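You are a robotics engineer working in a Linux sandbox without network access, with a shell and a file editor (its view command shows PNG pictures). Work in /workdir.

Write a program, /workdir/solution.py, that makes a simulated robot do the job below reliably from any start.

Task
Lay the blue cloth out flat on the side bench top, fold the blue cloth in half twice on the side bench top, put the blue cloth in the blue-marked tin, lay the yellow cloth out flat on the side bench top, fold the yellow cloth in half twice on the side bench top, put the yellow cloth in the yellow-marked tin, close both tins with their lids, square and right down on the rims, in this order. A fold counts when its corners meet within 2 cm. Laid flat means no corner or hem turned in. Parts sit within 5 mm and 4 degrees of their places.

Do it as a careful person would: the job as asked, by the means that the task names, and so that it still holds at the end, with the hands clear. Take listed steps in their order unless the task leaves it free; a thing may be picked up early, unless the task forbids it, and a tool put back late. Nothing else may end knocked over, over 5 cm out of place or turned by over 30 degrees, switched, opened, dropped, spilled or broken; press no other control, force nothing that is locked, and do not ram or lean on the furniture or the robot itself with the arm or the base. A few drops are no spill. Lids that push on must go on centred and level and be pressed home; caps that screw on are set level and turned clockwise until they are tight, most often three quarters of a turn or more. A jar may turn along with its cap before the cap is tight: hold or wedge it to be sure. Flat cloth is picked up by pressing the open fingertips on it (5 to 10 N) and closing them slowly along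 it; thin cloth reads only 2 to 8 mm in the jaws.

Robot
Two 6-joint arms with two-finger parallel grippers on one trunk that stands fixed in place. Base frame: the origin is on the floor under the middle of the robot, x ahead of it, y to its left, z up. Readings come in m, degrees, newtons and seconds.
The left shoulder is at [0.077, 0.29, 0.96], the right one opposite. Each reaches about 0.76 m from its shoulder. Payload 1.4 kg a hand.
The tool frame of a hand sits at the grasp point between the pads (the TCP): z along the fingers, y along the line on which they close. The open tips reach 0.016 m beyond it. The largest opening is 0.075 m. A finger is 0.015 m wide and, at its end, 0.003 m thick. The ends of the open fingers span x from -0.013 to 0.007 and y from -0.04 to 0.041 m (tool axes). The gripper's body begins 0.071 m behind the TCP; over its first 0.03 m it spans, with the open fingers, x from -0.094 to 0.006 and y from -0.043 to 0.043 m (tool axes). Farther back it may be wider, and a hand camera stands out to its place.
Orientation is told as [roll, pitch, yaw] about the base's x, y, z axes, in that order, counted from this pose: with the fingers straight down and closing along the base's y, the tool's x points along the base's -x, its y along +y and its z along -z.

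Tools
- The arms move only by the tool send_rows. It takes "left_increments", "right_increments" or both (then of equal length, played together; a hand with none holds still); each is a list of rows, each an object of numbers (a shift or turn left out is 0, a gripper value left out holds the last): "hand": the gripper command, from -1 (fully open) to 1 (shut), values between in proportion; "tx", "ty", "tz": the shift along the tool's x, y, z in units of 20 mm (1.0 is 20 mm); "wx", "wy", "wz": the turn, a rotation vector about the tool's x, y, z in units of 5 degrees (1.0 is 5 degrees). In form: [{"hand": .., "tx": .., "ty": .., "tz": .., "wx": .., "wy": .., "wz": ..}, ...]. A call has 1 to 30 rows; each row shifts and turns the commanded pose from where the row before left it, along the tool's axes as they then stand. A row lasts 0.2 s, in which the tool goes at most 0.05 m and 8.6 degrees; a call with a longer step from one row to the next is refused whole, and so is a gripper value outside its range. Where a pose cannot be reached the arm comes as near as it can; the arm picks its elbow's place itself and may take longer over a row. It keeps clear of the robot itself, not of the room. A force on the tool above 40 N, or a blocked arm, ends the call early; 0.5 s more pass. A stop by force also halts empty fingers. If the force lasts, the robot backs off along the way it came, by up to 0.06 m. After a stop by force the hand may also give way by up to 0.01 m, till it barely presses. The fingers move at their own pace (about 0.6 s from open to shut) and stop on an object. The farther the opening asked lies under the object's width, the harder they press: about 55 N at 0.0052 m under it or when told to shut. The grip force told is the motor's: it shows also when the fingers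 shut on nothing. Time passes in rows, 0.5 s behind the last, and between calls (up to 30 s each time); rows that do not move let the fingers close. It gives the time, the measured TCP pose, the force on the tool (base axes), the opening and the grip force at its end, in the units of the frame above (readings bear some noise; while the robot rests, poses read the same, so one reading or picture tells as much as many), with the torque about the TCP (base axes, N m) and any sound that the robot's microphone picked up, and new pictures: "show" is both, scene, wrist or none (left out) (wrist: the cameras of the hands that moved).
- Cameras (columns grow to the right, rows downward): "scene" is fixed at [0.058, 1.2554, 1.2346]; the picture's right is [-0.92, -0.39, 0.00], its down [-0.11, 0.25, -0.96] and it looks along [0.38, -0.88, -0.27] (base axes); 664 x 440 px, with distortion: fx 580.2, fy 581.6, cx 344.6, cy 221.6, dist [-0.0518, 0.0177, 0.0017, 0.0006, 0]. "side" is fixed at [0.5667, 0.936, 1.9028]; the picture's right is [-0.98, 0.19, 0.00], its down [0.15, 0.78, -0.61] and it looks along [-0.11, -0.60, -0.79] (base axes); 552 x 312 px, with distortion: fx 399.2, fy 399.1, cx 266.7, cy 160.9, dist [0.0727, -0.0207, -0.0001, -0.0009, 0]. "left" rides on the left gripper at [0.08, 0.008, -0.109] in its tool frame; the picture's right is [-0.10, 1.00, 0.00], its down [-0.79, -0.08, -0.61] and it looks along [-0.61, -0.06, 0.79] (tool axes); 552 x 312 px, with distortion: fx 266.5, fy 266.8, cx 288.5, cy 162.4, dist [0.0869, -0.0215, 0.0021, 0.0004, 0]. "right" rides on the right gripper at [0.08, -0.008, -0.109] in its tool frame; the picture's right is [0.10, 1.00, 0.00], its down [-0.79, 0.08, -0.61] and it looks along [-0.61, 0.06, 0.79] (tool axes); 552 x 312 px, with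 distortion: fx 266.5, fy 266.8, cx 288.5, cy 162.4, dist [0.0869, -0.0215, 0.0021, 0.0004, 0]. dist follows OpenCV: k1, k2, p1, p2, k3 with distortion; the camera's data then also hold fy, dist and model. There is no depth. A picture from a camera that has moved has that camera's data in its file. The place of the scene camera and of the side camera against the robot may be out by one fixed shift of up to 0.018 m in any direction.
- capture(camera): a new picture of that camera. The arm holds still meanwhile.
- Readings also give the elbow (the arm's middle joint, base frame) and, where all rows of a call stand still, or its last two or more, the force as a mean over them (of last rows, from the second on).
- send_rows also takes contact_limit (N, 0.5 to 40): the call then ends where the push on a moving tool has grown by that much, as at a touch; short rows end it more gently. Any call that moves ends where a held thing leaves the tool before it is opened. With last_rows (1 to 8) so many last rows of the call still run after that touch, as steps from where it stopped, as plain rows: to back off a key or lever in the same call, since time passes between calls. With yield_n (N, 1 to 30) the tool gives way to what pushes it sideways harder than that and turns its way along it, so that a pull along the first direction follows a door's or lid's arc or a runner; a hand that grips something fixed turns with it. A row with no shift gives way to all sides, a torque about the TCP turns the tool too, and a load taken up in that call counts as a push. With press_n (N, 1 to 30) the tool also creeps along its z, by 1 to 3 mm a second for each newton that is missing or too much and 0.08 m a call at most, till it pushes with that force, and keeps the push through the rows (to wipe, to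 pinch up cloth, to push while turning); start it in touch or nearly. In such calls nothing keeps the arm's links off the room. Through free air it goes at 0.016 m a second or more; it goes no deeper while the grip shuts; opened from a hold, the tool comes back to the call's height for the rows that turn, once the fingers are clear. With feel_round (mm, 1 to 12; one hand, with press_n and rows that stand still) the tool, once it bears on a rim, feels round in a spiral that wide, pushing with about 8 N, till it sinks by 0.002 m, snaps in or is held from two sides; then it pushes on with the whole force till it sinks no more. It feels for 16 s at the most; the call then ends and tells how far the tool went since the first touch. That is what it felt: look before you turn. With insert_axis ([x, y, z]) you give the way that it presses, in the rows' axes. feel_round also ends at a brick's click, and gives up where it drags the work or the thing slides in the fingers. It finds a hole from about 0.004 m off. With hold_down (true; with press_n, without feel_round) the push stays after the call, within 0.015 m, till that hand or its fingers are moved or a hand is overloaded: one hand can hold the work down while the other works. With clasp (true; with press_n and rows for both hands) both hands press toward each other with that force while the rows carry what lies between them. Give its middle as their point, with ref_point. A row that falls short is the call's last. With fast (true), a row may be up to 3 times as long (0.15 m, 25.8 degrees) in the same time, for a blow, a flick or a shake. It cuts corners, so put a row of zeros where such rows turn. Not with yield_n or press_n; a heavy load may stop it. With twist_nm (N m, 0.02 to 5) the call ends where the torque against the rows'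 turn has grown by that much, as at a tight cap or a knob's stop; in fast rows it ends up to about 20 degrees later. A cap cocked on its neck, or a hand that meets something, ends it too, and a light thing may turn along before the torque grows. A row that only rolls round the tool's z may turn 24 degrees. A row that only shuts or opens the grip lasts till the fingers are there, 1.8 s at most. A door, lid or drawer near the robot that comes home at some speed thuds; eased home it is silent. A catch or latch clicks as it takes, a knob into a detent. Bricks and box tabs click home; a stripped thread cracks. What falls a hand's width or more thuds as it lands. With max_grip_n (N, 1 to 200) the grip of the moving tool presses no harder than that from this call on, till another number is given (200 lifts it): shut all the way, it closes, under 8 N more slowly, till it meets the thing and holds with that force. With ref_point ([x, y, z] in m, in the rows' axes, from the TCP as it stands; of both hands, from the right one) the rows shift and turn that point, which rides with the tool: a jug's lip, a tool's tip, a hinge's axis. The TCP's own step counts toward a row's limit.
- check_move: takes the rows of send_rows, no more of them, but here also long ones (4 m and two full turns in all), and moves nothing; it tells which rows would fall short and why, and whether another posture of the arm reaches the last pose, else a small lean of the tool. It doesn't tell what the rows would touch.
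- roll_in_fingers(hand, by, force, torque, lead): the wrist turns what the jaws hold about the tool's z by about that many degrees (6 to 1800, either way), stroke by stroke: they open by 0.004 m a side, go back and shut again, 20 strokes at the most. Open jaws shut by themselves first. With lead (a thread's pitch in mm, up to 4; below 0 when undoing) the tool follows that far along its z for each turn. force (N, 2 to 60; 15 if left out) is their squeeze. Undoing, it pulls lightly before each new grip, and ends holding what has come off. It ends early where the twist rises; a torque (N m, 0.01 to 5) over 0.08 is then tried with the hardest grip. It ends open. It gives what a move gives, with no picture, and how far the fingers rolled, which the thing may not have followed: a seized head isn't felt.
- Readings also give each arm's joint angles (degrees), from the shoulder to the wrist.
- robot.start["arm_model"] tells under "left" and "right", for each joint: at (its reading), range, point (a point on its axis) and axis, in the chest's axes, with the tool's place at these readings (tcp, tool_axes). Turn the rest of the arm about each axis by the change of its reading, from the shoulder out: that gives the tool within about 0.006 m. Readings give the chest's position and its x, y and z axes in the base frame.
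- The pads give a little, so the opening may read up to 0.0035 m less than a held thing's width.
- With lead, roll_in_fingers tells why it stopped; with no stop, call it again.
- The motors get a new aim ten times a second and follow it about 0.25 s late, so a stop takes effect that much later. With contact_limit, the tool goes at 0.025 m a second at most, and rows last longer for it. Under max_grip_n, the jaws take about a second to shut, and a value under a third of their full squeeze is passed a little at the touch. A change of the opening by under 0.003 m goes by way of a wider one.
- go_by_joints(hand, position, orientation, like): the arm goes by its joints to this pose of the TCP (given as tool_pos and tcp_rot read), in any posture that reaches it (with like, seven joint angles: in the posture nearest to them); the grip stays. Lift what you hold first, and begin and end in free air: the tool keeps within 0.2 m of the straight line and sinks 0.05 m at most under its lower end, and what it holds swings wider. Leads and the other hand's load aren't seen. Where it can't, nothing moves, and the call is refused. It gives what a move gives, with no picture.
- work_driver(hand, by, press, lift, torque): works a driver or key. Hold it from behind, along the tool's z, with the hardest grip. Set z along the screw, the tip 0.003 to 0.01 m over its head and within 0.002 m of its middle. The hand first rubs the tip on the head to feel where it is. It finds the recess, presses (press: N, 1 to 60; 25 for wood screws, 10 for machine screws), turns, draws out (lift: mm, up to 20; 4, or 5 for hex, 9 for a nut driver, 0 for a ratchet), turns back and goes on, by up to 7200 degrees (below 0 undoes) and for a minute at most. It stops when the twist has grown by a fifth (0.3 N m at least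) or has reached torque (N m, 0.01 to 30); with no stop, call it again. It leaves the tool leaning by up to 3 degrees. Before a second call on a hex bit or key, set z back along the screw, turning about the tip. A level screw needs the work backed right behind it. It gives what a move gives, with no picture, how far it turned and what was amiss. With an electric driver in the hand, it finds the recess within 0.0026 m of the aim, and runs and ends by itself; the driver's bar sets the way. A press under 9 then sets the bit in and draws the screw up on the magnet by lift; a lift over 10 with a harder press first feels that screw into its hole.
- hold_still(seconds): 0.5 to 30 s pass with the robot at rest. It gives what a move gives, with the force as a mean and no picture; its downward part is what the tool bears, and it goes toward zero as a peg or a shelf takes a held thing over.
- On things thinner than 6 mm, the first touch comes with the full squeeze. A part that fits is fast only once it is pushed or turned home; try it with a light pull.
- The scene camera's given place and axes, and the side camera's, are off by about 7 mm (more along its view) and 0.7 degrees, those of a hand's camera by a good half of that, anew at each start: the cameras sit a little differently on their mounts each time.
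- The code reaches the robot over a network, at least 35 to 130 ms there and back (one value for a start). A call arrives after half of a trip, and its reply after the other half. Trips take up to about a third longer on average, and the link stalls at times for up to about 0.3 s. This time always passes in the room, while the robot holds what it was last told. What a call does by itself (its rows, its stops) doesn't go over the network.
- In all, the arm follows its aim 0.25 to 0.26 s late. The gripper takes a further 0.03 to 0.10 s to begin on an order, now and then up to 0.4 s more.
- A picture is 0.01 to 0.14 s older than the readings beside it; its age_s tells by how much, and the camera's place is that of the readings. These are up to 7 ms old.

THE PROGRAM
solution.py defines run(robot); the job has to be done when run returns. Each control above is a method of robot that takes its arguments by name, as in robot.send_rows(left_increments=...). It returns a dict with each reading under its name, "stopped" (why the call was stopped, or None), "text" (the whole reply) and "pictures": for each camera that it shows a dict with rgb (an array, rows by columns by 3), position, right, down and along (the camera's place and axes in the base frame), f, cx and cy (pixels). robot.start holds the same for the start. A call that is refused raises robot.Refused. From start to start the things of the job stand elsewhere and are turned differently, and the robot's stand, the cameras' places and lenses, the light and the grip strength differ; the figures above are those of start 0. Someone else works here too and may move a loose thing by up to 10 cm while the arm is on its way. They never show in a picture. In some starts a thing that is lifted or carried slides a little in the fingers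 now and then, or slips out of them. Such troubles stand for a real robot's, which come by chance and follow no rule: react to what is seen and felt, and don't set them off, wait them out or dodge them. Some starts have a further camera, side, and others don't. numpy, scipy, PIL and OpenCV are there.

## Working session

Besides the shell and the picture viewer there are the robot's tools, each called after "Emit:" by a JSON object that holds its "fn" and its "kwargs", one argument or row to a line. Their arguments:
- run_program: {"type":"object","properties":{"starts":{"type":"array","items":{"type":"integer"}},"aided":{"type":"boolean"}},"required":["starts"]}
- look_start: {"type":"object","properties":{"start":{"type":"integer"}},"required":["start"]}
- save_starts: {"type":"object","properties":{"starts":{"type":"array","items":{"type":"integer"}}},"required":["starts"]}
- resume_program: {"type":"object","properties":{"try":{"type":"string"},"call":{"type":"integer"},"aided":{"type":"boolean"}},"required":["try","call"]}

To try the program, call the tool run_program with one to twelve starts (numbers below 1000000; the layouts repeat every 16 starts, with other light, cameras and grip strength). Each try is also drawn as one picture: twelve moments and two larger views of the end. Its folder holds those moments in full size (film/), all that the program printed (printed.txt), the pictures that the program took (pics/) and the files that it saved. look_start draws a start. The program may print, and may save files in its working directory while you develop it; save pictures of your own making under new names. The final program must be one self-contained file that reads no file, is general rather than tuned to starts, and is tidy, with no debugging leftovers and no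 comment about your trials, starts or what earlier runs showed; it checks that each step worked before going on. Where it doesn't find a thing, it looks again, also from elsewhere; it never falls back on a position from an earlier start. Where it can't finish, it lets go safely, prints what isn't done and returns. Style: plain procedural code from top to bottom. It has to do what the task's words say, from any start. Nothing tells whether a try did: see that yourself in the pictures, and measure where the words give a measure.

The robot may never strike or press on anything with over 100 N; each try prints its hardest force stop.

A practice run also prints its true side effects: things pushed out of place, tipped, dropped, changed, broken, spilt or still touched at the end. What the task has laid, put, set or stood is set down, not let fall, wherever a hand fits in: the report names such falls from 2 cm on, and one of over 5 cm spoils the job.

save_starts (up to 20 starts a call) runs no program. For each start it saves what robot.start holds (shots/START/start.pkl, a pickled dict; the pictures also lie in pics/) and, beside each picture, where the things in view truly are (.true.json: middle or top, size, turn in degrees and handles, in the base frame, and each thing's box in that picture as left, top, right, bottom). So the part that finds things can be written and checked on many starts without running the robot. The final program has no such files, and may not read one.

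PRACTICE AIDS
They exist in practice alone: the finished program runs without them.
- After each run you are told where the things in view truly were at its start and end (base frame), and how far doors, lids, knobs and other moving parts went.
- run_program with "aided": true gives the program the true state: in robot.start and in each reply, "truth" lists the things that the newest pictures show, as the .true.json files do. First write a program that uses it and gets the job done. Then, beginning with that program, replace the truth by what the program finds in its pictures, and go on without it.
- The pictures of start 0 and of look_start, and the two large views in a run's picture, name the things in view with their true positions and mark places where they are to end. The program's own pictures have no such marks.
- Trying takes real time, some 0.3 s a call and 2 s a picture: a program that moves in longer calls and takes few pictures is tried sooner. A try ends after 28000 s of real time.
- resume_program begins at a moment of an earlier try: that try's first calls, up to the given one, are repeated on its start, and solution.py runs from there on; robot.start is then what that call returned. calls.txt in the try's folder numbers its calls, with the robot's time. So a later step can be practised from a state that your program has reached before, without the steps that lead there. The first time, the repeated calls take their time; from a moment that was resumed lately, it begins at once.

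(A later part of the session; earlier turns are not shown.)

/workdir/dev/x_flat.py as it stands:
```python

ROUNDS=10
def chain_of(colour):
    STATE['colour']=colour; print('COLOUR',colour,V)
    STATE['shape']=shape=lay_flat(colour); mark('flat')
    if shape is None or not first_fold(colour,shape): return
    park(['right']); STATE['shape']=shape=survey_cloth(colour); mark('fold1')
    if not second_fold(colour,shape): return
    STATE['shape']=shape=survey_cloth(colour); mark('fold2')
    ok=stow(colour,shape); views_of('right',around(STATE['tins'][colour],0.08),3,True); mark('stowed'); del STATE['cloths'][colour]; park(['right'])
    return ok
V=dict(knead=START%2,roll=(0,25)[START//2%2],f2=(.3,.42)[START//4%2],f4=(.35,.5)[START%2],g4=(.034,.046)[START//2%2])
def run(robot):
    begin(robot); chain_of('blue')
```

Emit:
{"fn": "run_program", "kwargs": {
  "starts": [0,1,2,3,4,5,6,7],
  "aided": true
}}

```text
start 0: the program ran to its end; ended at 687 s after 344 calls; force stops 0; side effects: none; picture: runs/056_start0/film.png
truly, at the start (base frame, m): blue cloth middle [0.391, 0.293, 0.744], its own corners [[0.364, 0.39, 0.733], [0.393, 0.325, 0.731], [0.427, 0.254, 0.742], [0.334, 0.336, 0.731]], 29% lying open; side bench top top [0.534, -0.04, 0.73], turned -90.0 degrees; blue-marked tin top [0.404, -0.22, 0.733], turned -90.0 degrees; yellow cloth middle [0.631, 0.311, 0.746], its own corners [[0.539, 0.385, 0.738], [0.576, 0.339, 0.731], [0.733, 0.276, 0.731], [0.698, 0.356, 0.732]], 30% lying open; yellow-marked tin top [0.586, -0.22, 0.733], turned -90.0 degrees; square tin lid middle [0.395, -0.431, 0.747], turned -93.0 degrees; square tin lid middle [0.638, -0.43, 0.747], turned 92.0 degrees; strapped tin pair middle [0.495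, -0.22, 0.75], turned -90.0 degrees
truly, at the end (base frame, m): blue cloth middle [0.391, -0.218, 0.738], its own corners [[0.332, -0.185, 0.755], [0.343, -0.171, 0.755], [0.326, -0.165, 0.743], [0.326, -0.167, 0.74]], 26% lying open; side bench top top [0.534, -0.04, 0.73], turned -90.0 degrees; blue-marked tin top [0.404, -0.22, 0.733], turned -90.0 degrees; yellow cloth middle [0.631, 0.311, 0.746], its own corners [[0.539, 0.385, 0.738], [0.576, 0.339, 0.731], [0.733, 0.276, 0.731], [0.698, 0.356, 0.732]], 30% lying open; yellow-marked tin top [0.586, -0.22, 0.733], turned -90.0 degrees; square tin lid middle [0.395, -0.431, 0.747], turned -93.0 degrees; square tin lid middle [0.638, -0.43, 0.747], turned 92.0 degrees; strapped tin pair middle [0.495, -0.22, 0.75], turned -90.0 degrees

start 1: the program ran to its end; ended at 927 s after 468 calls; force stops 0; side effects: none; picture: runs/056_start1/film.png
truly, at the start (base frame, m): blue cloth middle [0.357, 0.35, 0.745], its own corners [[0.324, 0.455, 0.731], [0.368, 0.383, 0.731], [0.375, 0.291, 0.76], [0.292, 0.393, 0.731]], 31% lying open; side bench top top [0.534, 0.01, 0.73], turned -90.0 degrees; blue-marked tin top [0.404, -0.17, 0.733], turned -90.0 degrees; yellow cloth middle [0.638, 0.291, 0.746], its own corners [[0.534, 0.35, 0.735], [0.576, 0.297, 0.731], [0.74, 0.247, 0.731], [0.714, 0.344, 0.731]], 32% lying open; yellow-marked tin top [0.586, -0.17, 0.733], turned -90.0 degrees; square tin lid middle [0.395, -0.374, 0.747], turned -80.0 degrees; square tin lid middle [0.666, -0.364, 0.747], turned -92.0 degrees; strapped tin pair middle [0.495, -0.17, 0.75], turned -90.0 degrees
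truly, at the end (base frame, m): blue cloth middle [0.402, -0.137, 0.752], its own corners [[0.385, -0.103, 0.735], [0.346, -0.129, 0.735], [0.402, -0.036, 0.778], [0.44, -0.06, 0.745]], 27% lying open; side bench top top [0.534, 0.01, 0.73], turned -90.0 degrees; blue-marked tin top [0.404, -0.17, 0.733], turned -90.0 degrees; yellow cloth middle [0.638, 0.291, 0.746], its own corners [[0.534, 0.35, 0.735], [0.576, 0.297, 0.731], [0.74, 0.247, 0.731], [0.714, 0.344, 0.731]], 32% lying open; yellow-marked tin top [0.586, -0.17, 0.733], turned -90.0 degrees; square tin lid middle [0.395, -0.374, 0.747], turned -80.0 degrees; square tin lid middle [0.666, -0.364, 0.747], turned -92.0 degrees; strapped tin pair middle [0.495, -0.17, 0.75], turned -90.0 degrees

start 2: the program ran to its end; ended at 852 s after 439 calls; force stops 1, the hardest at 40 N; side effects: none; picture: runs/056_start2/film.png
truly, at the start (base frame, m): blue cloth middle [0.307, 0.226, 0.745], its own corners [[0.269, 0.335, 0.731], [0.321, 0.257, 0.731], [0.359, 0.08, 0.731], [0.24, 0.247, 0.733]], 42% lying open; side bench top top [0.484, -0.04, 0.73], turned -90.0 degrees; blue-marked tin top [0.354, -0.22, 0.733], turned -90.0 degrees; yellow cloth middle [0.537, 0.342, 0.744], its own corners [[0.426, 0.349, 0.731], [0.479, 0.336, 0.731], [0.64, 0.364, 0.731], [0.564, 0.425, 0.731]], 31% lying open; yellow-marked tin top [0.536, -0.22, 0.733], turned -90.0 degrees; square tin lid middle [0.396, -0.425, 0.747], turned -178.0 degrees; square tin lid middle [0.645, -0.42, 0.747], turned 7.0 degrees; strapped tin pair middle [0.445, -0.22, 0.75], turned -90.0 degrees
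truly, at the end (base frame, m): blue cloth middle [0.342, -0.226, 0.739], its own corners [[0.277, -0.167, 0.735], [0.296, -0.202, 0.741], [0.277, -0.19, 0.745], [0.282, -0.166, 0.738]], 27% lying open; side bench top top [0.484, -0.04, 0.73], turned -90.0 degrees; blue-marked tin top [0.354, -0.22, 0.733], turned -90.0 degrees; yellow cloth middle [0.537, 0.342, 0.744], its own corners [[0.426, 0.349, 0.731], [0.479, 0.336, 0.731], [0.64, 0.364, 0.731], [0.564, 0.425, 0.731]], 31% lying open; yellow-marked tin top [0.536, -0.22, 0.733], turned -90.0 degrees; square tin lid middle [0.396, -0.425, 0.747], turned -178.0 degrees; square tin lid middle [0.645, -0.42, 0.747], turned 7.0 degrees; strapped tin pair middle [0.445, -0.22, 0.75], turned -90.0 degrees

start 3: the program ran to its end; ended at 859 s after 420 calls; force stops 0; side effects: none; picture: runs/056_start3/film.png
truly, at the start (base frame, m): blue cloth middle [0.424, 0.277, 0.746], its own corners [[0.38, 0.375, 0.731], [0.444, 0.299, 0.731], [0.45, 0.131, 0.749], [0.364, 0.331, 0.731]], 36% lying open; side bench top top [0.534, -0.04, 0.73], turned -90.0 degrees; blue-marked tin top [0.404, -0.22, 0.733], turned -90.0 degrees; yellow cloth middle [0.658, 0.287, 0.741], its own corners [[0.542, 0.34, 0.734], [0.587, 0.294, 0.731], [0.758, 0.257, 0.731], [0.744, 0.356, 0.731]], 39% lying open; yellow-marked tin top [0.586, -0.22, 0.733], turned -90.0 degrees; square tin lid middle [0.422, -0.431, 0.747], turned -99.0 degrees; square tin lid middle [0.666, -0.428, 0.747], turned -169.0 degrees; strapped tin pair middle [0.495, -0.22, 0.75], turned -90.0 degrees
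truly, at the end (base frame, m): blue cloth middle [0.371, 0.053, 0.731], its own corners [[0.251, 0.163, 0.718], [0.485, 0.177, 0.731], [0.486, -0.036, 0.731], [0.258, -0.074, 0.727]], 96% lying open; side bench top top [0.534, -0.04, 0.73], turned -90.0 degrees; blue-marked tin top [0.404, -0.22, 0.733], turned -90.0 degrees; yellow cloth middle [0.658, 0.287, 0.741], its own corners [[0.542, 0.34, 0.734], [0.587, 0.294, 0.731], [0.758, 0.257, 0.731], [0.744, 0.356, 0.731]], 39% lying open; yellow-marked tin top [0.586, -0.22, 0.733], turned -90.0 degrees; square tin lid middle [0.422, -0.431, 0.747], turned -99.0 degrees; square tin lid middle [0.666, -0.428, 0.747], turned -169.0 degrees; strapped tin pair middle [0.495, -0.22, 0.75], turned -90.0 degrees

start 4: the program ran to its end; ended at 956 s after 477 calls; force stops 0; side effects: none; picture: runs/056_start4/film.png
truly, at the start (base frame, m): blue cloth middle [0.264, 0.274, 0.744], its own corners [[0.217, 0.357, 0.731], [0.272, 0.301, 0.731], [0.297, 0.221, 0.746], [0.225, 0.326, 0.731]], 30% lying open; side bench top top [0.434, 0.01, 0.73], turned -90.0 degrees; blue-marked tin top [0.304, -0.17, 0.733], turned -90.0 degrees; yellow cloth middle [0.51, 0.283, 0.744], its own corners [[0.408, 0.342, 0.732], [0.432, 0.307, 0.731], [0.611, 0.282, 0.731], [0.588, 0.325, 0.732]], 27% lying open; yellow-marked tin top [0.486, -0.17, 0.733], turned -90.0 degrees; square tin lid middle [0.279, -0.377, 0.747], turned -93.0 degrees; square tin lid middle [0.581, -0.374, 0.747], turned -97.0 degrees; strapped tin pair middle [0.395, -0.17, 0.75], turned -90.0 degrees
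truly, at the end (base frame, m): blue cloth middle [0.408, 0.05, 0.732], its own corners [[0.519, 0.18, 0.736], [0.517, -0.041, 0.731], [0.297, -0.079, 0.731], [0.297, 0.146, 0.731]], 96% lying open; side bench top top [0.434, 0.01, 0.73], turned -90.0 degrees; blue-marked tin top [0.304, -0.17, 0.733], turned -90.0 degrees; yellow cloth middle [0.51, 0.283, 0.744], its own corners [[0.408, 0.342, 0.732], [0.432, 0.307, 0.731], [0.611, 0.282, 0.731], [0.588, 0.325, 0.732]], 27% lying open; yellow-marked tin top [0.486, -0.17, 0.733], turned -90.0 degrees; square tin lid middle [0.279, -0.377, 0.747], turned -93.0 degrees; square tin lid middle [0.581, -0.374, 0.747], turned -97.0 degrees; strapped tin pair middle [0.395, -0.17, 0.75], turned -90.0 degrees

start 5: the program ran to its end; ended at 985 s after 514 calls; force stops 1, the hardest at 40 N; side effects: none; picture: runs/056_start5/film.png
truly, at the start (base frame, m): blue cloth middle [0.34, 0.295, 0.741], its own corners [[0.304, 0.392, 0.736], [0.334, 0.327, 0.731], [0.371, 0.203, 0.74], [0.282, 0.344, 0.731]], 32% lying open; side bench top top [0.434, -0.04, 0.73], turned -90.0 degrees; blue-marked tin top [0.304, -0.22, 0.733], turned -90.0 degrees; yellow cloth middle [0.548, 0.312, 0.747], its own corners [[0.43, 0.311, 0.735], [0.488, 0.284, 0.73], [0.657, 0.321, 0.731], [0.598, 0.381, 0.731]], 30% lying open; yellow-marked tin top [0.486, -0.22, 0.733], turned -90.0 degrees; square tin lid middle [0.286, -0.438, 0.747], turned -85.0 degrees; square tin lid middle [0.564, -0.436, 0.747], turned -92.0 degrees; strapped tin pair middle [0.395, -0.22, 0.75], turned -90.0 degrees
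truly, at the end (base frame, m): blue cloth middle [0.422, 0.09, 0.738], its own corners [[0.343, -0.008, 0.736], [0.476, 0.065, 0.73], [0.511, 0.21, 0.731], [0.438, 0.037, 0.732]], 46% lying open; side bench top top [0.434, -0.04, 0.73], turned -90.0 degrees; blue-marked tin top [0.304, -0.22, 0.733], turned -90.0 degrees; yellow cloth middle [0.548, 0.312, 0.747], its own corners [[0.43, 0.311, 0.735], [0.488, 0.284, 0.73], [0.657, 0.321, 0.731], [0.598, 0.381, 0.731]], 30% lying open; yellow-marked tin top [0.486, -0.22, 0.733], turned -90.0 degrees; square tin lid middle [0.286, -0.438, 0.747], turned -85.0 degrees; square tin lid middle [0.564, -0.436, 0.747], turned -92.0 degrees; strapped tin pair middle [0.395, -0.22, 0.75], turned -90.0 degrees

start 6: the program ran to its end; ended at 657 s after 359 calls; force stops 1, the hardest at 40 N; side effects: blue polisher on the floor; picture: runs/056_start6/film.png
truly, at the start (base frame, m): blue cloth middle [0.386, 0.224, 0.745], its own corners [[0.341, 0.307, 0.731], [0.382, 0.243, 0.731], [0.387, 0.202, 0.757], [0.324, 0.278, 0.731]], 31% lying open; side bench top top [0.534, -0.14, 0.73], turned -90.0 degrees; blue-marked tin top [0.404, -0.32, 0.733], turned -90.0 degrees; yellow cloth middle [0.571, 0.174, 0.748], its own corners [[0.51, 0.262, 0.731], [0.531, 0.204, 0.731], [0.648, 0.132, 0.733], [0.535, 0.2, 0.758]], 21% lying open; yellow-marked tin top [0.586, -0.32, 0.733], turned -90.0 degrees; square tin lid middle [0.398, -0.525, 0.747], turned -80.0 degrees; square tin lid middle [0.645, -0.525, 0.747], turned -100.0 degrees; strapped tin pair middle [0.495, -0.32, 0.75], turned -90.0 degrees
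truly, at the end (base frame, m): blue cloth middle [0.276, 0.085, 0.009], its own corners [[0.237, 0.228, 0.001], [0.347, 0.078, 0.001], [0.253, -0.083, 0.002], [0.276, 0.126, 0.005]], 41% lying open; side bench top top [0.534, -0.14, 0.73], turned -90.0 degrees; blue-marked tin top [0.404, -0.32, 0.733], turned -90.0 degrees; yellow cloth middle [0.567, 0.172, 0.745], its own corners [[0.51, 0.262, 0.731], [0.531, 0.204, 0.731], [0.633, 0.128, 0.734], [0.535, 0.202, 0.756]], 21% lying open; yellow-marked tin top [0.586, -0.32, 0.733], turned -90.0 degrees; square tin lid middle [0.398, -0.525, 0.747], turned -80.0 degrees; square tin lid middle [0.645, -0.525, 0.747], turned -100.0 degrees; strapped tin pair middle [0.495, -0.32, 0.75], turned -90.0 degrees

start 7: the program ran to its end; ended at 896 s after 446 calls; force stops 1, the hardest at 40 N; side effects: none; picture: runs/056_start7/film.png
truly, at the start (base frame, m): blue cloth middle [0.321, 0.336, 0.748], its own corners [[0.307, 0.439, 0.731], [0.319, 0.364, 0.731], [0.355, 0.255, 0.731], [0.27, 0.391, 0.731]], 30% lying open; side bench top top [0.484, -0.04, 0.73], turned -90.0 degrees; blue-marked tin top [0.354, -0.22, 0.733], turned -90.0 degrees; yellow cloth middle [0.598, 0.325, 0.744], its own corners [[0.49, 0.326, 0.735], [0.536, 0.302, 0.731], [0.724, 0.27, 0.731], [0.629, 0.424, 0.731]], 37% lying open; yellow-marked tin top [0.536, -0.22, 0.733], turned -90.0 degrees; square tin lid middle [0.344, -0.415, 0.747], turned -94.0 degrees; square tin lid middle [0.62, -0.419, 0.747], turned -96.0 degrees; strapped tin pair middle [0.445, -0.22, 0.75], turned -90.0 degrees
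truly, at the end (base frame, m): blue cloth middle [0.39, 0.022, 0.732], its own corners [[0.284, -0.117, 0.733], [0.274, 0.113, 0.731], [0.497, 0.161, 0.732], [0.515, -0.074, 0.735]], 97% lying open; side bench top top [0.484, -0.04, 0.73], turned -90.0 degrees; blue-marked tin top [0.353, -0.225, 0.733], turned -89.0 degrees; yellow cloth middle [0.598, 0.325, 0.744], its own corners [[0.49, 0.326, 0.735], [0.536, 0.302, 0.731], [0.724, 0.27, 0.731], [0.629, 0.424, 0.731]], 37% lying open; yellow-marked tin top [0.535, -0.221, 0.733], turned -89.0 degrees; square tin lid middle [0.344, -0.415, 0.747], turned -94.0 degrees; square tin lid middle [0.62, -0.419, 0.747], turned -96.0 degrees; strapped tin pair middle [0.444, -0.223, 0.75], turned -89.0 degrees
```

```bash
cd /workdir; dev/L 056 '\] (laid|fold1|fold2|stowed|left beh)|rror|short' 130
```

```text
== 056_start0
[264] laid pairs 4 [323,197,6]+[-3,0,3] 13 [334,-51,1]+[0,13,1] top 28 0.46 [429,192,9]1.6 [431,-35,14]1.8
[268] fold1 pairs 5 [323,196,5]+[-3,1,4] 14 [334,-52,1]+[0,14,1] top 16 0.5
[292] left behind: cloth 0.00 bare 0.99 gap 2.3
[298] fold2 all 21 at [322,193] [[2,-4,21],[4,4,18],[-3,0,4],[-3,-1,1]] top 39 0.26
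[318] move cut short: stopped in row 21 (right hand): the held thing left the tool
[323] left behind: cloth 0.00 bare 1.00 gap 2.3
[334] stowed all 24 at [331,-172] [[0,-13,25],[11,1,25],[-6,7,13],[-6,5,10]] top 28 0.26
== 056_start1
[125] move cut short: stopped in row 22 (left hand): the held thing left the tool
[163] move cut short: stopped in row 23 (right hand): the held thing left the tool
[164] move cut short: stopped in row 4 (right hand): the held thing left the tool
[242] move cut short: out of reach
[250] move cut short: out of reach
[251] move cut short: out of reach
[255] move cut short: out of reach
[375] move cut short: stopped in row 23 (right hand): the held thing left the tool
[385] laid pairs 2 [323,240,1]+[0,-1,2] 17 [345,-3,1]+[-17,-2,0] top 26 0.45 [428,237,8]1.7 [431,12,12]1.7
[389] fold1 pairs 2 [323,240,1]+[0,-1,2] 16 [344,-3,1]+[-16,-2,0] top 16 0.5
[412] move cut short: stopped in row 25 (left hand): the held thing left the tool
[417] left behind: cloth 0.00 bare 0.98 gap 2.5
[423] fold2 all 22 at [329,238] [[-5,0,1],[13,-8,6],[0,10,10],[-7,-1,4]] top 34 0.27
[448] left behind: cloth 0.00 bare 1.00 gap 9.2
[459] stowed all 117 at [380,-82] [[-8,-21,5],[-47,-47,5],[9,46,48],[47,22,15]] top 57 0.27
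== 056_start2
[308] move cut short: stopped in row 4 (right hand): the force on the tool passed its limit at 40 N (the readings are from after t
[359] laid pairs 9 [324,207,1]+[8,0,3] 17 [340,-24,7]+[-14,-9,-3] top 22 0.45 [431,196,5]1.8 [430,-34,7]1.8
[363] fold1 pairs 8 [324,208,1]+[7,-1,3] 17 [340,-23,7]+[-14,-10,-3] top 15 0.49
[389] left behind: cloth 0.00 bare 1.00 gap 2.3
[395] fold2 all 27 at [333,211] [[-6,8,1],[8,-14,11],[-1,0,23],[-1,7,4]] top 34 0.26
[419] left behind: cloth 0.00 bare 1.00 gap 2.3
[430] stowed all 40 at [275,-178] [[-6,14,5],[13,-21,11],[-6,-9,15],[-1,15,8]] top 31 0.27
== 056_start3
[262] move cut short: stopped in row 22 (left hand): the held thing left the tool
== 056_start4
[146] move cut short: stopped in row 22 (left hand): the held thing left the tool
[161] move cut short: stopped in row 21 (left hand): the held thing left the tool
[162] move cut short: stopped in row 6 (left hand): the held thing left the tool
[204] move cut short: stopped in row 20 (left hand): the held thing left the tool
== 056_start5
[106] move cut short: out of reach
[137] move cut short: out of reach
[168] move cut short: out of reach
[199] move cut short: out of reach
[331] move cut short: out of reach
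[333] move cut short: out of reach
[341] move cut short: out of reach
[343] move cut short: out of reach
[391] move cut short: out of reach
[393] move cut short: out of reach
[401] move cut short: out of reach
[403] move cut short: out of reach
[412] move cut short: out of reach
[414] move cut short: out of reach
[438] move cut short: stopped in row 21 (left hand): the held thing left the tool
[483] move cut short: stopped in row 4 (left hand): the force on the tool passed its limit at 40 N (the readings are from after th
[502] move cut short: stopped in row 25 (right hand): the held thing left the tool
== 056_start6
[85] move cut short: stopped in row 23 (left hand): the held thing left the tool
[211] move cut short: stopped in row 4 (right hand): the arm was blocked (hand on the other arm)
[213] move cut short: stopped in row 4 (right hand): the force on the tool passed its limit at 40 N (the readings are from after t
[220] move cut short: out of reach
[221] move cut short: out of reach
[222] move cut short: out of reach
[223] move cut short: out of reach
[224] move cut short: out of reach
[226] move cut short: out of reach
[316] move cut short: out of reach
== 056_start7
[87] move cut short: stopped in row 14 (left hand): the held thing left the tool
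[88] move cut short: stopped in row 12 (left hand): the held thing left the tool
[94] move cut short: out of reach
[98] move cut short: out of reach
[128] move cut short: stopped in row 23 (right hand): the held thing left the tool
[161] move cut short: stopped in row 23 (left hand): the held thing left the tool
[373] move cut short: stopped in row 23 (left hand): the held thing left the tool
[385] move cut short: stopped in row 3 (right hand): the force on the tool passed its limit at 40 N (the readings are from after t
```

```bash
cd /workdir; wc -l dev/p*.py dev/rec.py dev/x_flat.py; ls runs | tail -20
```

```text
  398 dev/p1_arm.py
  311 dev/p2_vision.py
  210 dev/p3_cloth.py
  308 dev/p4_hold.py
  153 dev/p5_flat.py
   98 dev/p6_fold.py
  232 dev/p7_lids.py
  101 dev/rec.py
   14 dev/x_flat.py
 1825 total
053_start4
053_start5
053_start7
053_start9
054_start1
054_start14
054_start4
054_start9
055_start1
055_start14
055_start21
055_start29
056_start0
056_start1
056_start2
056_start3
056_start4
056_start5
056_start6
056_start7
```

```bash
cd /workdir; cat dev/p0* 2>/dev/null; cat dev/p1_arm.py
```

```text
"""Lay out two cloths, fold each twice, put each in its tin and close the tins.

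A pose is (position, rotation matrix) of a tool in the base frame. Lengths are in
metres and angles in radians.
"""
import itertools

import cv2
import numpy as np
from scipy import ndimage
from scipy.optimize import least_squares
from scipy.spatial.transform import Rotation

DEG = np.pi / 180
HANDS = ("left", "right")
OTHER = {"left": "right", "right": "left"}
SIDE = {"left": 1, "right": -1}
COLOURS = ("blue", "yellow")
UP = np.array([0.0, 0.0, 1.0])
FINGERS_DOWN = np.diag([-1.0, 1.0, -1.0])
OPEN = 0.075
TIP = np.array([0.002, 0.0, 0.014])  # between the fingertips, tool frame

# Joints: heading, shoulder, elbow, wrist pitch, wrist swing, roll.
JOINT_LOW = np.array([-140, -60, 42, -70, -84, -113]) * DEG  # a straighter elbow follows badly
JOINT_HIGH = np.array([140, 112, 155, 99, 84, 113]) * DEG
JOINT_FRICTION = np.array([0.3, 1.3, 0.75, 0.55, 0.55, 0.65]) * DEG
JOINT_PLAY = np.array([0.16, 0.08, 0.03, 0.03, 0.12, 0.15]) * DEG
JOINT_SAG = 0.07 * DEG  # per N m
JOINT_STIFFNESS = np.array([80, 80, 80, 12, 12, 12])  # N m per radian

# Balls (tool x, y, z, radius) that enclose a gripper with its camera.
HAND_BALLS = np.array([[-0.004, 0, 0.0, 0.016], [-0.03, 0.028, -0.046, 0.014], [-0.03, -0.028, -0.046, 0.014],
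                       [-0.084, 0.034, -0.072, 0.013], [-0.084, -0.034, -0.072, 0.013],
                       [-0.003, 0.036, -0.084, 0.012], [-0.003, -0.036, -0.084, 0.012], [-0.044, 0, -0.09, 0.035],
                       [-0.042, 0, -0.14, 0.033], [0.085, 0, -0.117, 0.018], [0.035, 0, -0.119, 0.012]])
ARM_ROOM = 0.028  # to be kept between the arms
CLEAR = 0.09  # a tool this high over the bench passes over all that is on it

ARMS = {}   # per hand: geometry, calibration and the state of its command
STATE = {}  # the robot, its last reply and what is known of the bench


# ---------------------------------------------------------------- geometry

def turn(vector):
    return cv2.Rodrigues(np.asarray(vector, float))[0]


def turn_of(matrix):
    return Rotation.from_matrix(matrix).as_rotvec()


def unit(vector):
    return vector / max(np.linalg.norm(vector), 1e-9)


def distance(a, b):
    return float(np.linalg.norm(np.asarray(a)[:2] - np.asarray(b)[:2]))


def heading(vector):
    return float(np.arctan2(vector[1], vector[0]))


def toward(angle):
    return np.array([np.cos(angle), np.sin(angle)])


def wrap(angle, period=2 * np.pi):
    return (angle + period / 2) % period - period / 2


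def above(point, height):
    """The point at this height over the bench top."""
    return np.array([point[0], point[1], STATE["bench_z"] + height])


def attitude(yaw, lean=0.0, lean_to=None):
    """Tool rotation: the camera faces yaw and the fingers point lean off the vertical toward lean_to."""
    lean_to = yaw if lean_to is None else lean_to
    return turn(lean * np.array([np.sin(lean_to), -np.cos(lean_to), 0])) @ turn(yaw * UP) @ FINGERS_DOWN


def yaw_of(rotation):
    return wrap(heading(rotation[:, 1]) - np.pi / 2)


def tip_pose(spot, height, rotation):
    return above(spot, height) - rotation @ TIP, rotation


def tip_of(pose):
    return pose[0] + pose[1] @ TIP


def leant(pose, lean, lean_to):
    """The pose tilted about its fingertips, so that the fingers point more toward lean_to."""
    rotation = turn(lean * np.array([np.sin(lean_to), -np.cos(lean_to), 0])) @ pose[1]
    return tip_of(pose) - rotation @ TIP, rotation


# ---------------------------------------------------------------- arm model

def read_pose(reply, hand):
    rotation = Rotation.from_euler("xyz", reply[hand + "_tcp_rot"], degrees=True).as_matrix()
    return np.array(reply[hand + "_tool_pos"]), rotation @ FINGERS_DOWN


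def set_up(robot):
    STATE.clear()
    STATE.update(robot=robot, reply=robot.start, bench_z=robot.start["chest position"][2] - 0.23, far=np.inf,
                 tins={}, lids={}, closed=[], cloths={}, tried=[], chance=np.random.default_rng(0))
    for hand in HANDS:
        model = robot.start["arm_model"][hand]
        point, axis = np.array(model["point"]), np.array(model["axis"])
        wrist = point[5] + axis[5] * ((point[6] - point[5]) @ axis[5])
        ARMS[hand] = dict(
            base=np.r_[point[0][:2], point[1][2]] + robot.start["chest position"],
            links=[distance(point[1], point[0]), np.linalg.norm(point[3] - point[1]),
                   np.linalg.norm(point[4] - point[3]), np.linalg.norm(wrist - point[4])],
            tcp=np.array(model["tool_axes"]) @ (model["tcp"] - wrist),
            offset=np.zeros(6), shift=np.zeros(3), lens_shift=np.zeros(3), lens_turn=np.zeros(3),
            command=read_pose(robot.start, hand), bias=np.zeros(6), going=np.zeros(6), gap=OPEN, adrift=False)
        ARMS[hand]["joints"] = solve(hand, ARMS[hand]["command"])


def chain(hand, joints):
    """Places of shoulder, elbow and both wrist joints, and the tool's pose, of the ideal arm."""
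    arm = ARMS[hand]
    frame = turn(joints[0] * UP)
    places = [arm["base"] + frame[:, 0] * arm["links"][0]]
    for k in (1, 2, 3):
        frame = frame @ turn([0, joints[k], 0])
        places.append(places[-1] + frame[:, 2] * arm["links"][k])
    frame = frame @ turn([joints[4], 0, 0]) @ turn(joints[5] * UP)
    return np.array(places), (places[-1] + frame @ arm["tcp"], frame)


def solve(hand, pose):
    """Joint angles of the ideal arm for a pose; the elbow is straight where the pose is too far."""
    arm = ARMS[hand]
    out, upper, fore, drop = arm["links"]
    wrist = pose[0] - pose[1] @ arm["tcp"] - arm["base"]
    local = turn(-heading(wrist) * UP) @ pose[1]
    pitch = np.arctan2(local[0, 2], local[2, 2]) % (2 * np.pi)
    r, z = np.hypot(wrist[0], wrist[1]) - out - drop * np.sin(pitch), wrist[2] - drop * np.cos(pitch)
    bend = np.arccos(np.clip((r * r + z * z - upper ** 2 - fore ** 2) / (2 * upper * fore), -1, 1))
    lift = np.arctan2(r, z) - np.arctan2(fore * np.sin(bend), upper + fore * np.cos(bend))
    return np.array([heading(wrist), lift, bend, pitch - lift - bend,
                     -np.arcsin(np.clip(local[1, 2], -1, 1)), np.arctan2(local[1, 0], local[1, 1])])


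def give(hand, joints, force):
    """How far the joints give when the fingertips push with this force."""
    tips = [tip_of(chain(hand, joints + 0.001 * step)[1]) for step in np.vstack([np.zeros(6), np.eye(6)])]
    return (np.array(tips[1:]) - tips[0]) @ force / 0.001 / JOINT_STIFFNESS


def sag(hand, joints):
    """How far the pitch joints give under the arm's own weight."""
    reach = np.array(ARMS[hand]["links"][1:]) * np.sin(np.cumsum(joints[1:4])) * [31, 19, 23]
    return JOINT_SAG * np.r_[0, np.cumsum(reach[::-1])[::-1], 0, 0]


def true_pose(hand, joints, going):
    """Where the tool really is at these joint readings, by the calibration."""
    arm = ARMS[hand]
    position, rotation = chain(hand, joints + arm["offset"] + sag(hand, joints) - JOINT_PLAY * going)[1]
    return position + arm["shift"], rotation


def joints_for(hand, pose):
    """The joint readings at which the tool really is at this pose."""
    joints = solve(hand, (pose[0] - ARMS[hand]["shift"], pose[1])) - ARMS[hand]["offset"]
    return joints - sag(hand, joints)


def measured(hand):
    return true_pose(hand, solve(hand, read_pose(STATE["reply"], hand)), ARMS[hand]["going"])


def aimed(hand):
    """The pose that the next path starts from: the measured one, or the aim of a tool that presses."""
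    return true_pose(hand, ARMS[hand]["joints"], ARMS[hand]["going"])


def ball_centres(pose):
    return pose[0] + HAND_BALLS[:, :3] @ pose[1].T


def leeway(hand, pose):
    """The smallest angle by which the joints stay in range and the gripper off the trunk, wall and bench."""
    joints = joints_for(hand, pose)
    x, y, z = (ball_centres(chain(hand, joints)[1]) - ARMS[hand]["base"]).T
    plate = np.hypot(np.maximum(x - 0.112, 0), np.maximum(np.abs(z + 0.138) - 0.036, 0))
    foot = np.sqrt(x * x + y * y + np.maximum(z, 0) ** 2) - 0.075
    x, _, z = ball_centres(pose).T
    bench = np.r_[1, z[1:] - min(STATE["bench_z"], z[0] - 0.012)]
    room = np.min([plate, foot, STATE["far"] - x, bench] - HAND_BALLS[:, 3])
    return min((joints - JOINT_LOW).min(), (JOINT_HIGH - joints).min(), room / 0.35)


def balls(hand, pose):
    """Centres and radii of balls that enclose the gripper, wrist and forearm."""
    places = chain(hand, solve(hand, pose))[0]
    motor = places[3] + np.r_[unit((places[3] - places[0])[:2]) * 0.05, 0]
    centres = np.vstack([ball_centres(pose), motor, places[3], places[2],
                         0.7 * places[2] + 0.3 * places[1], 0.4 * places[2] + 0.6 * places[1], places[1]])
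    return centres, np.r_[HAND_BALLS[:, 3], 0.04, 0.035, 0.05, 0.055, 0.04, 0.065]


def clearance(poses):
    """The room between the two arms; a hand that is not named stays where it is."""
    (a, ra), (b, rb) = (balls(hand, poses.get(hand) or aimed(hand)) for hand in HANDS)
    return (np.linalg.norm(a[:, None] - b, axis=2) - ra[:, None] - rb).min()


# ---------------------------------------------------------------- motion

def steps_between(a, b, stride, swing=6 * DEG):
    return int(np.ceil(max(np.linalg.norm(b[0] - a[0]) / stride, np.linalg.norm(turn_of(a[1].T @ b[1])) / swing, 1)))


def straight(a, b, count):
    """count poses from a (left out) to b."""
    swing = turn_of(a[1].T @ b[1])
    return [(a[0] + (b[0] - a[0]) * k / count, a[1] @ turn(swing * k / count)) for k in range(1, count + 1)]


def command_for(hand, pose, force):
    """The command that takes the tool on to pose and pushes with the force there; every joint is led by its friction."""
    arm = ARMS[hand]
    joints = joints_for(hand, pose)
    change = joints + JOINT_PLAY * arm["going"] - arm["joints"]
    arm["going"] = np.clip(arm["going"] + change / (0.12 * DEG), -1, 1)
    arm["joints"] = joints + JOINT_PLAY * arm["going"]
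    led = arm["joints"] + arm["bias"] + JOINT_FRICTION * arm["going"]
    if force.any():
        led += give(hand, joints, force)
    return chain(hand, np.clip(led, JOINT_LOW - np.array([2, 2, 25, 2, 2, 2]) * DEG, JOINT_HIGH + 2 * DEG))[1]


def row_to(hand, command, gap):
    position, rotation = ARMS[hand]["command"]
    values = np.r_[rotation.T @ (command[0] - position) / 0.02, turn_of(rotation.T @ command[1]) / (5 * DEG),
                   np.clip(1 - 2 * gap / OPEN, -1, 1)]
    ARMS[hand].update(command=command, gap=gap)
    return dict(zip(("tx", "ty", "tz", "wx", "wy", "wz", "hand"), map(float, values)))


def cut_short():
    """Why the last call didn't take the tools to their aims, or None."""
    return STATE["reply"]["stopped"] or ("out of reach" if "out of reach" in STATE["reply"]["text"] else None)


def take_reading(hand):
    """Learn how far the resting arm lies off its command; start afresh if the command was cut short."""
    arm = ARMS[hand]
    pose = read_pose(STATE["reply"], hand)
    arm["joints"] = solve(hand, pose)
    arm["bias"] = solve(hand, arm["command"]) - arm["joints"] - JOINT_FRICTION * arm["going"]
    if cut_short() or np.abs(arm["bias"]).max() > 6 * DEG:
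        arm.update(command=pose, bias=np.zeros(6), going=np.zeros(6), adrift=True)


def item(values, k):
    values = np.atleast_1d(values)
    return values[min(k, len(values) - 1)]


def play(paths, gaps=None, push=0, slants=None, rest=0, free=True, **options):
    """Run the hands along paths of poses, one pose a row.

    Each hand's gap, and the downward push in newtons, is one value or one for each pose.
    A hand's slant is the sideways force (x, y) for each newton of push.
    free says that nothing holds the tools back at the end. Returns False if the robot stopped early.
    """
    count = max(len(path) for path in paths.values())
    rows = {hand: [] for hand in paths}
    for k in range(count + rest):
        commands = {hand: command_for(hand, path[min(k, len(path) - 1)], item(push, k) * np.r_[(slants or {}).get(hand, [0, 0]), -1])
                    for hand, path in paths.items()}
        parts = max(steps_between(ARMS[hand]["command"], commands[hand], 0.049, 8.4 * DEG) for hand in paths)
        for hand in paths:
            gap = item((gaps or {}).get(hand, ARMS[hand]["gap"]), k)
            for part in straight(ARMS[hand]["command"], commands[hand], parts):
                rows[hand].append(row_to(hand, part, gap))
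    for first in range(0, len(next(iter(rows.values()))), 30):
        batch = {hand + "_increments": rows[hand][first:first + 30] for hand in paths}
        STATE["reply"] = STATE["robot"].send_rows(**batch, **options)
        if cut_short():
            print("move cut short:", cut_short())
            break
    if free or cut_short():
        for hand in paths:
            take_reading(hand)
    return not cut_short()


def move(goals, stride=0.035, **options):
    """Move the tools in straight lines; they arrive together."""
    count = max(steps_between(aimed(hand), goal, stride) for hand, goal in goals.items())
    return play({hand: straight(aimed(hand), goal, count) for hand, goal in goals.items()}, **options)


def settle(goals, within=0.001):
    """Correct what friction has left of the way to the goals."""
    for _ in range(3):
        off = {hand: goal for hand, goal in goals.items() if steps_between(measured(hand), goal, within, within * 8) > 1}
        if not off:
            break
        move(off, rest=2)


def rise(hands, height, **options):
    """Lift the tools straight up to at least this height over the bench, leaning as the wrists need it."""
    goals = {}
    for hand in hands:
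        position, rotation = measured(hand)
        if position[2] < STATE["bench_z"] + height - 0.005:
            goals[hand] = within_reach(hand, (above(position, height), rotation))
    return move(goals, **options) if goals else True


def within_reach(hand, pose):
    """The pose, leant toward or away from the shoulder as far as is needed to reach it."""
    tried = []
    for lean in sorted(range(-40, 80, 2), key=abs):
        option = leant(pose, lean * DEG, heading(pose[0] - ARMS[hand]["base"]))
        tried.append((leeway(hand, option), option))
        if tried[-1][0] > DEG:
            break
    return max(tried, key=lambda each: each[0])[1]


def apart(poses):
    """The poses within reach; two hands lean away from each other as far as they need to."""
    way = heading(tip_of(poses["right"]) - tip_of(poses["left"])) if len(poses) == 2 else 0
    for lean in np.arange(0, 45, 3) * DEG:
        option = {hand: within_reach(hand, leant(pose, SIDE[hand] * lean, way)) for hand, pose in poses.items()}
        if len(poses) == 1 or clearance(option) > ARM_ROOM:
            break
    return option


def joint_path(hand, goal):
    """Poses along an even turn of all joints to goal, kept above the lower of its two ends."""
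    first, last = joints_for(hand, aimed(hand)), joints_for(hand, goal)
    count = max(steps_between(aimed(hand), goal, 0.04, 7 * DEG), int(np.abs(last - first).max() / (9 * DEG)))
    floor = min(aimed(hand)[0][2], goal[0][2])
    path = [true_pose(hand, first + (last - first) * k / count, 0) for k in range(1, count + 1)]
    return [within_reach(hand, (np.r_[position[:2], max(position[2], floor)], rotation))
            for position, rotation in path[:-1]] + [goal]


def rest_pose(hand):
    base = ARMS[hand]["base"]
    return base + [0.26, SIDE[hand] * 0.1, -0.01], attitude(SIDE[hand] * 10 * DEG, 8 * DEG)


def regain(hand):
    """Give an empty hand whose command was cut short a known one again."""
    arm = ARMS[hand]
    position, rotation = chain(hand, joints_for(hand, within_reach(hand, measured(hand))))[1]
    angles = Rotation.from_matrix(rotation @ FINGERS_DOWN).as_euler("xyz", degrees=True)
    try:
        STATE["reply"] = STATE["robot"].go_by_joints(hand=hand, position=position.tolist(), orientation=angles.tolist())
    except STATE["robot"].Refused:
        return
    arm.update(command=(position, rotation), going=np.zeros(6), adrift=False)
    take_reading(hand)


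def travel(goals, **options):
    """Go through free air to the goals; an empty hand that is in the way makes room first."""
    rise(goals, CLEAR)
    for hand in goals:
        if ARMS[hand]["adrift"]:
            regain(hand)
    paths = {hand: joint_path(hand, goal) for hand, goal in goals.items()}
    count = max(len(path) for path in paths.values())
    room = min(clearance({hand: path[min(k, len(path) - 1)] for hand, path in paths.items()}) for k in range(count))
    if room < min(ARM_ROOM, clearance({}) - 0.002):
        idle = [hand for hand in HANDS if hand not in goals and ARMS[hand]["gap"] > 0]
        rise(idle, CLEAR)
        move({hand: aside(hand, aimed(hand)) for hand in idle or goals})
        play({hand: joint_path(hand, rest_pose(hand) if idle else aside(hand, goals[hand])) for hand in idle or goals})
        paths = {hand: joint_path(hand, goal) for hand, goal in goals.items()}
    return play(paths, **options)


def aside(hand, pose):
    return within_reach(hand, (pose[0] + [0, SIDE[hand] * 0.09, 0.01], pose[1]))


def park(hands=HANDS):
    travel({hand: rest_pose(hand) for hand in hands}, gaps={hand: OPEN for hand in hands})
```

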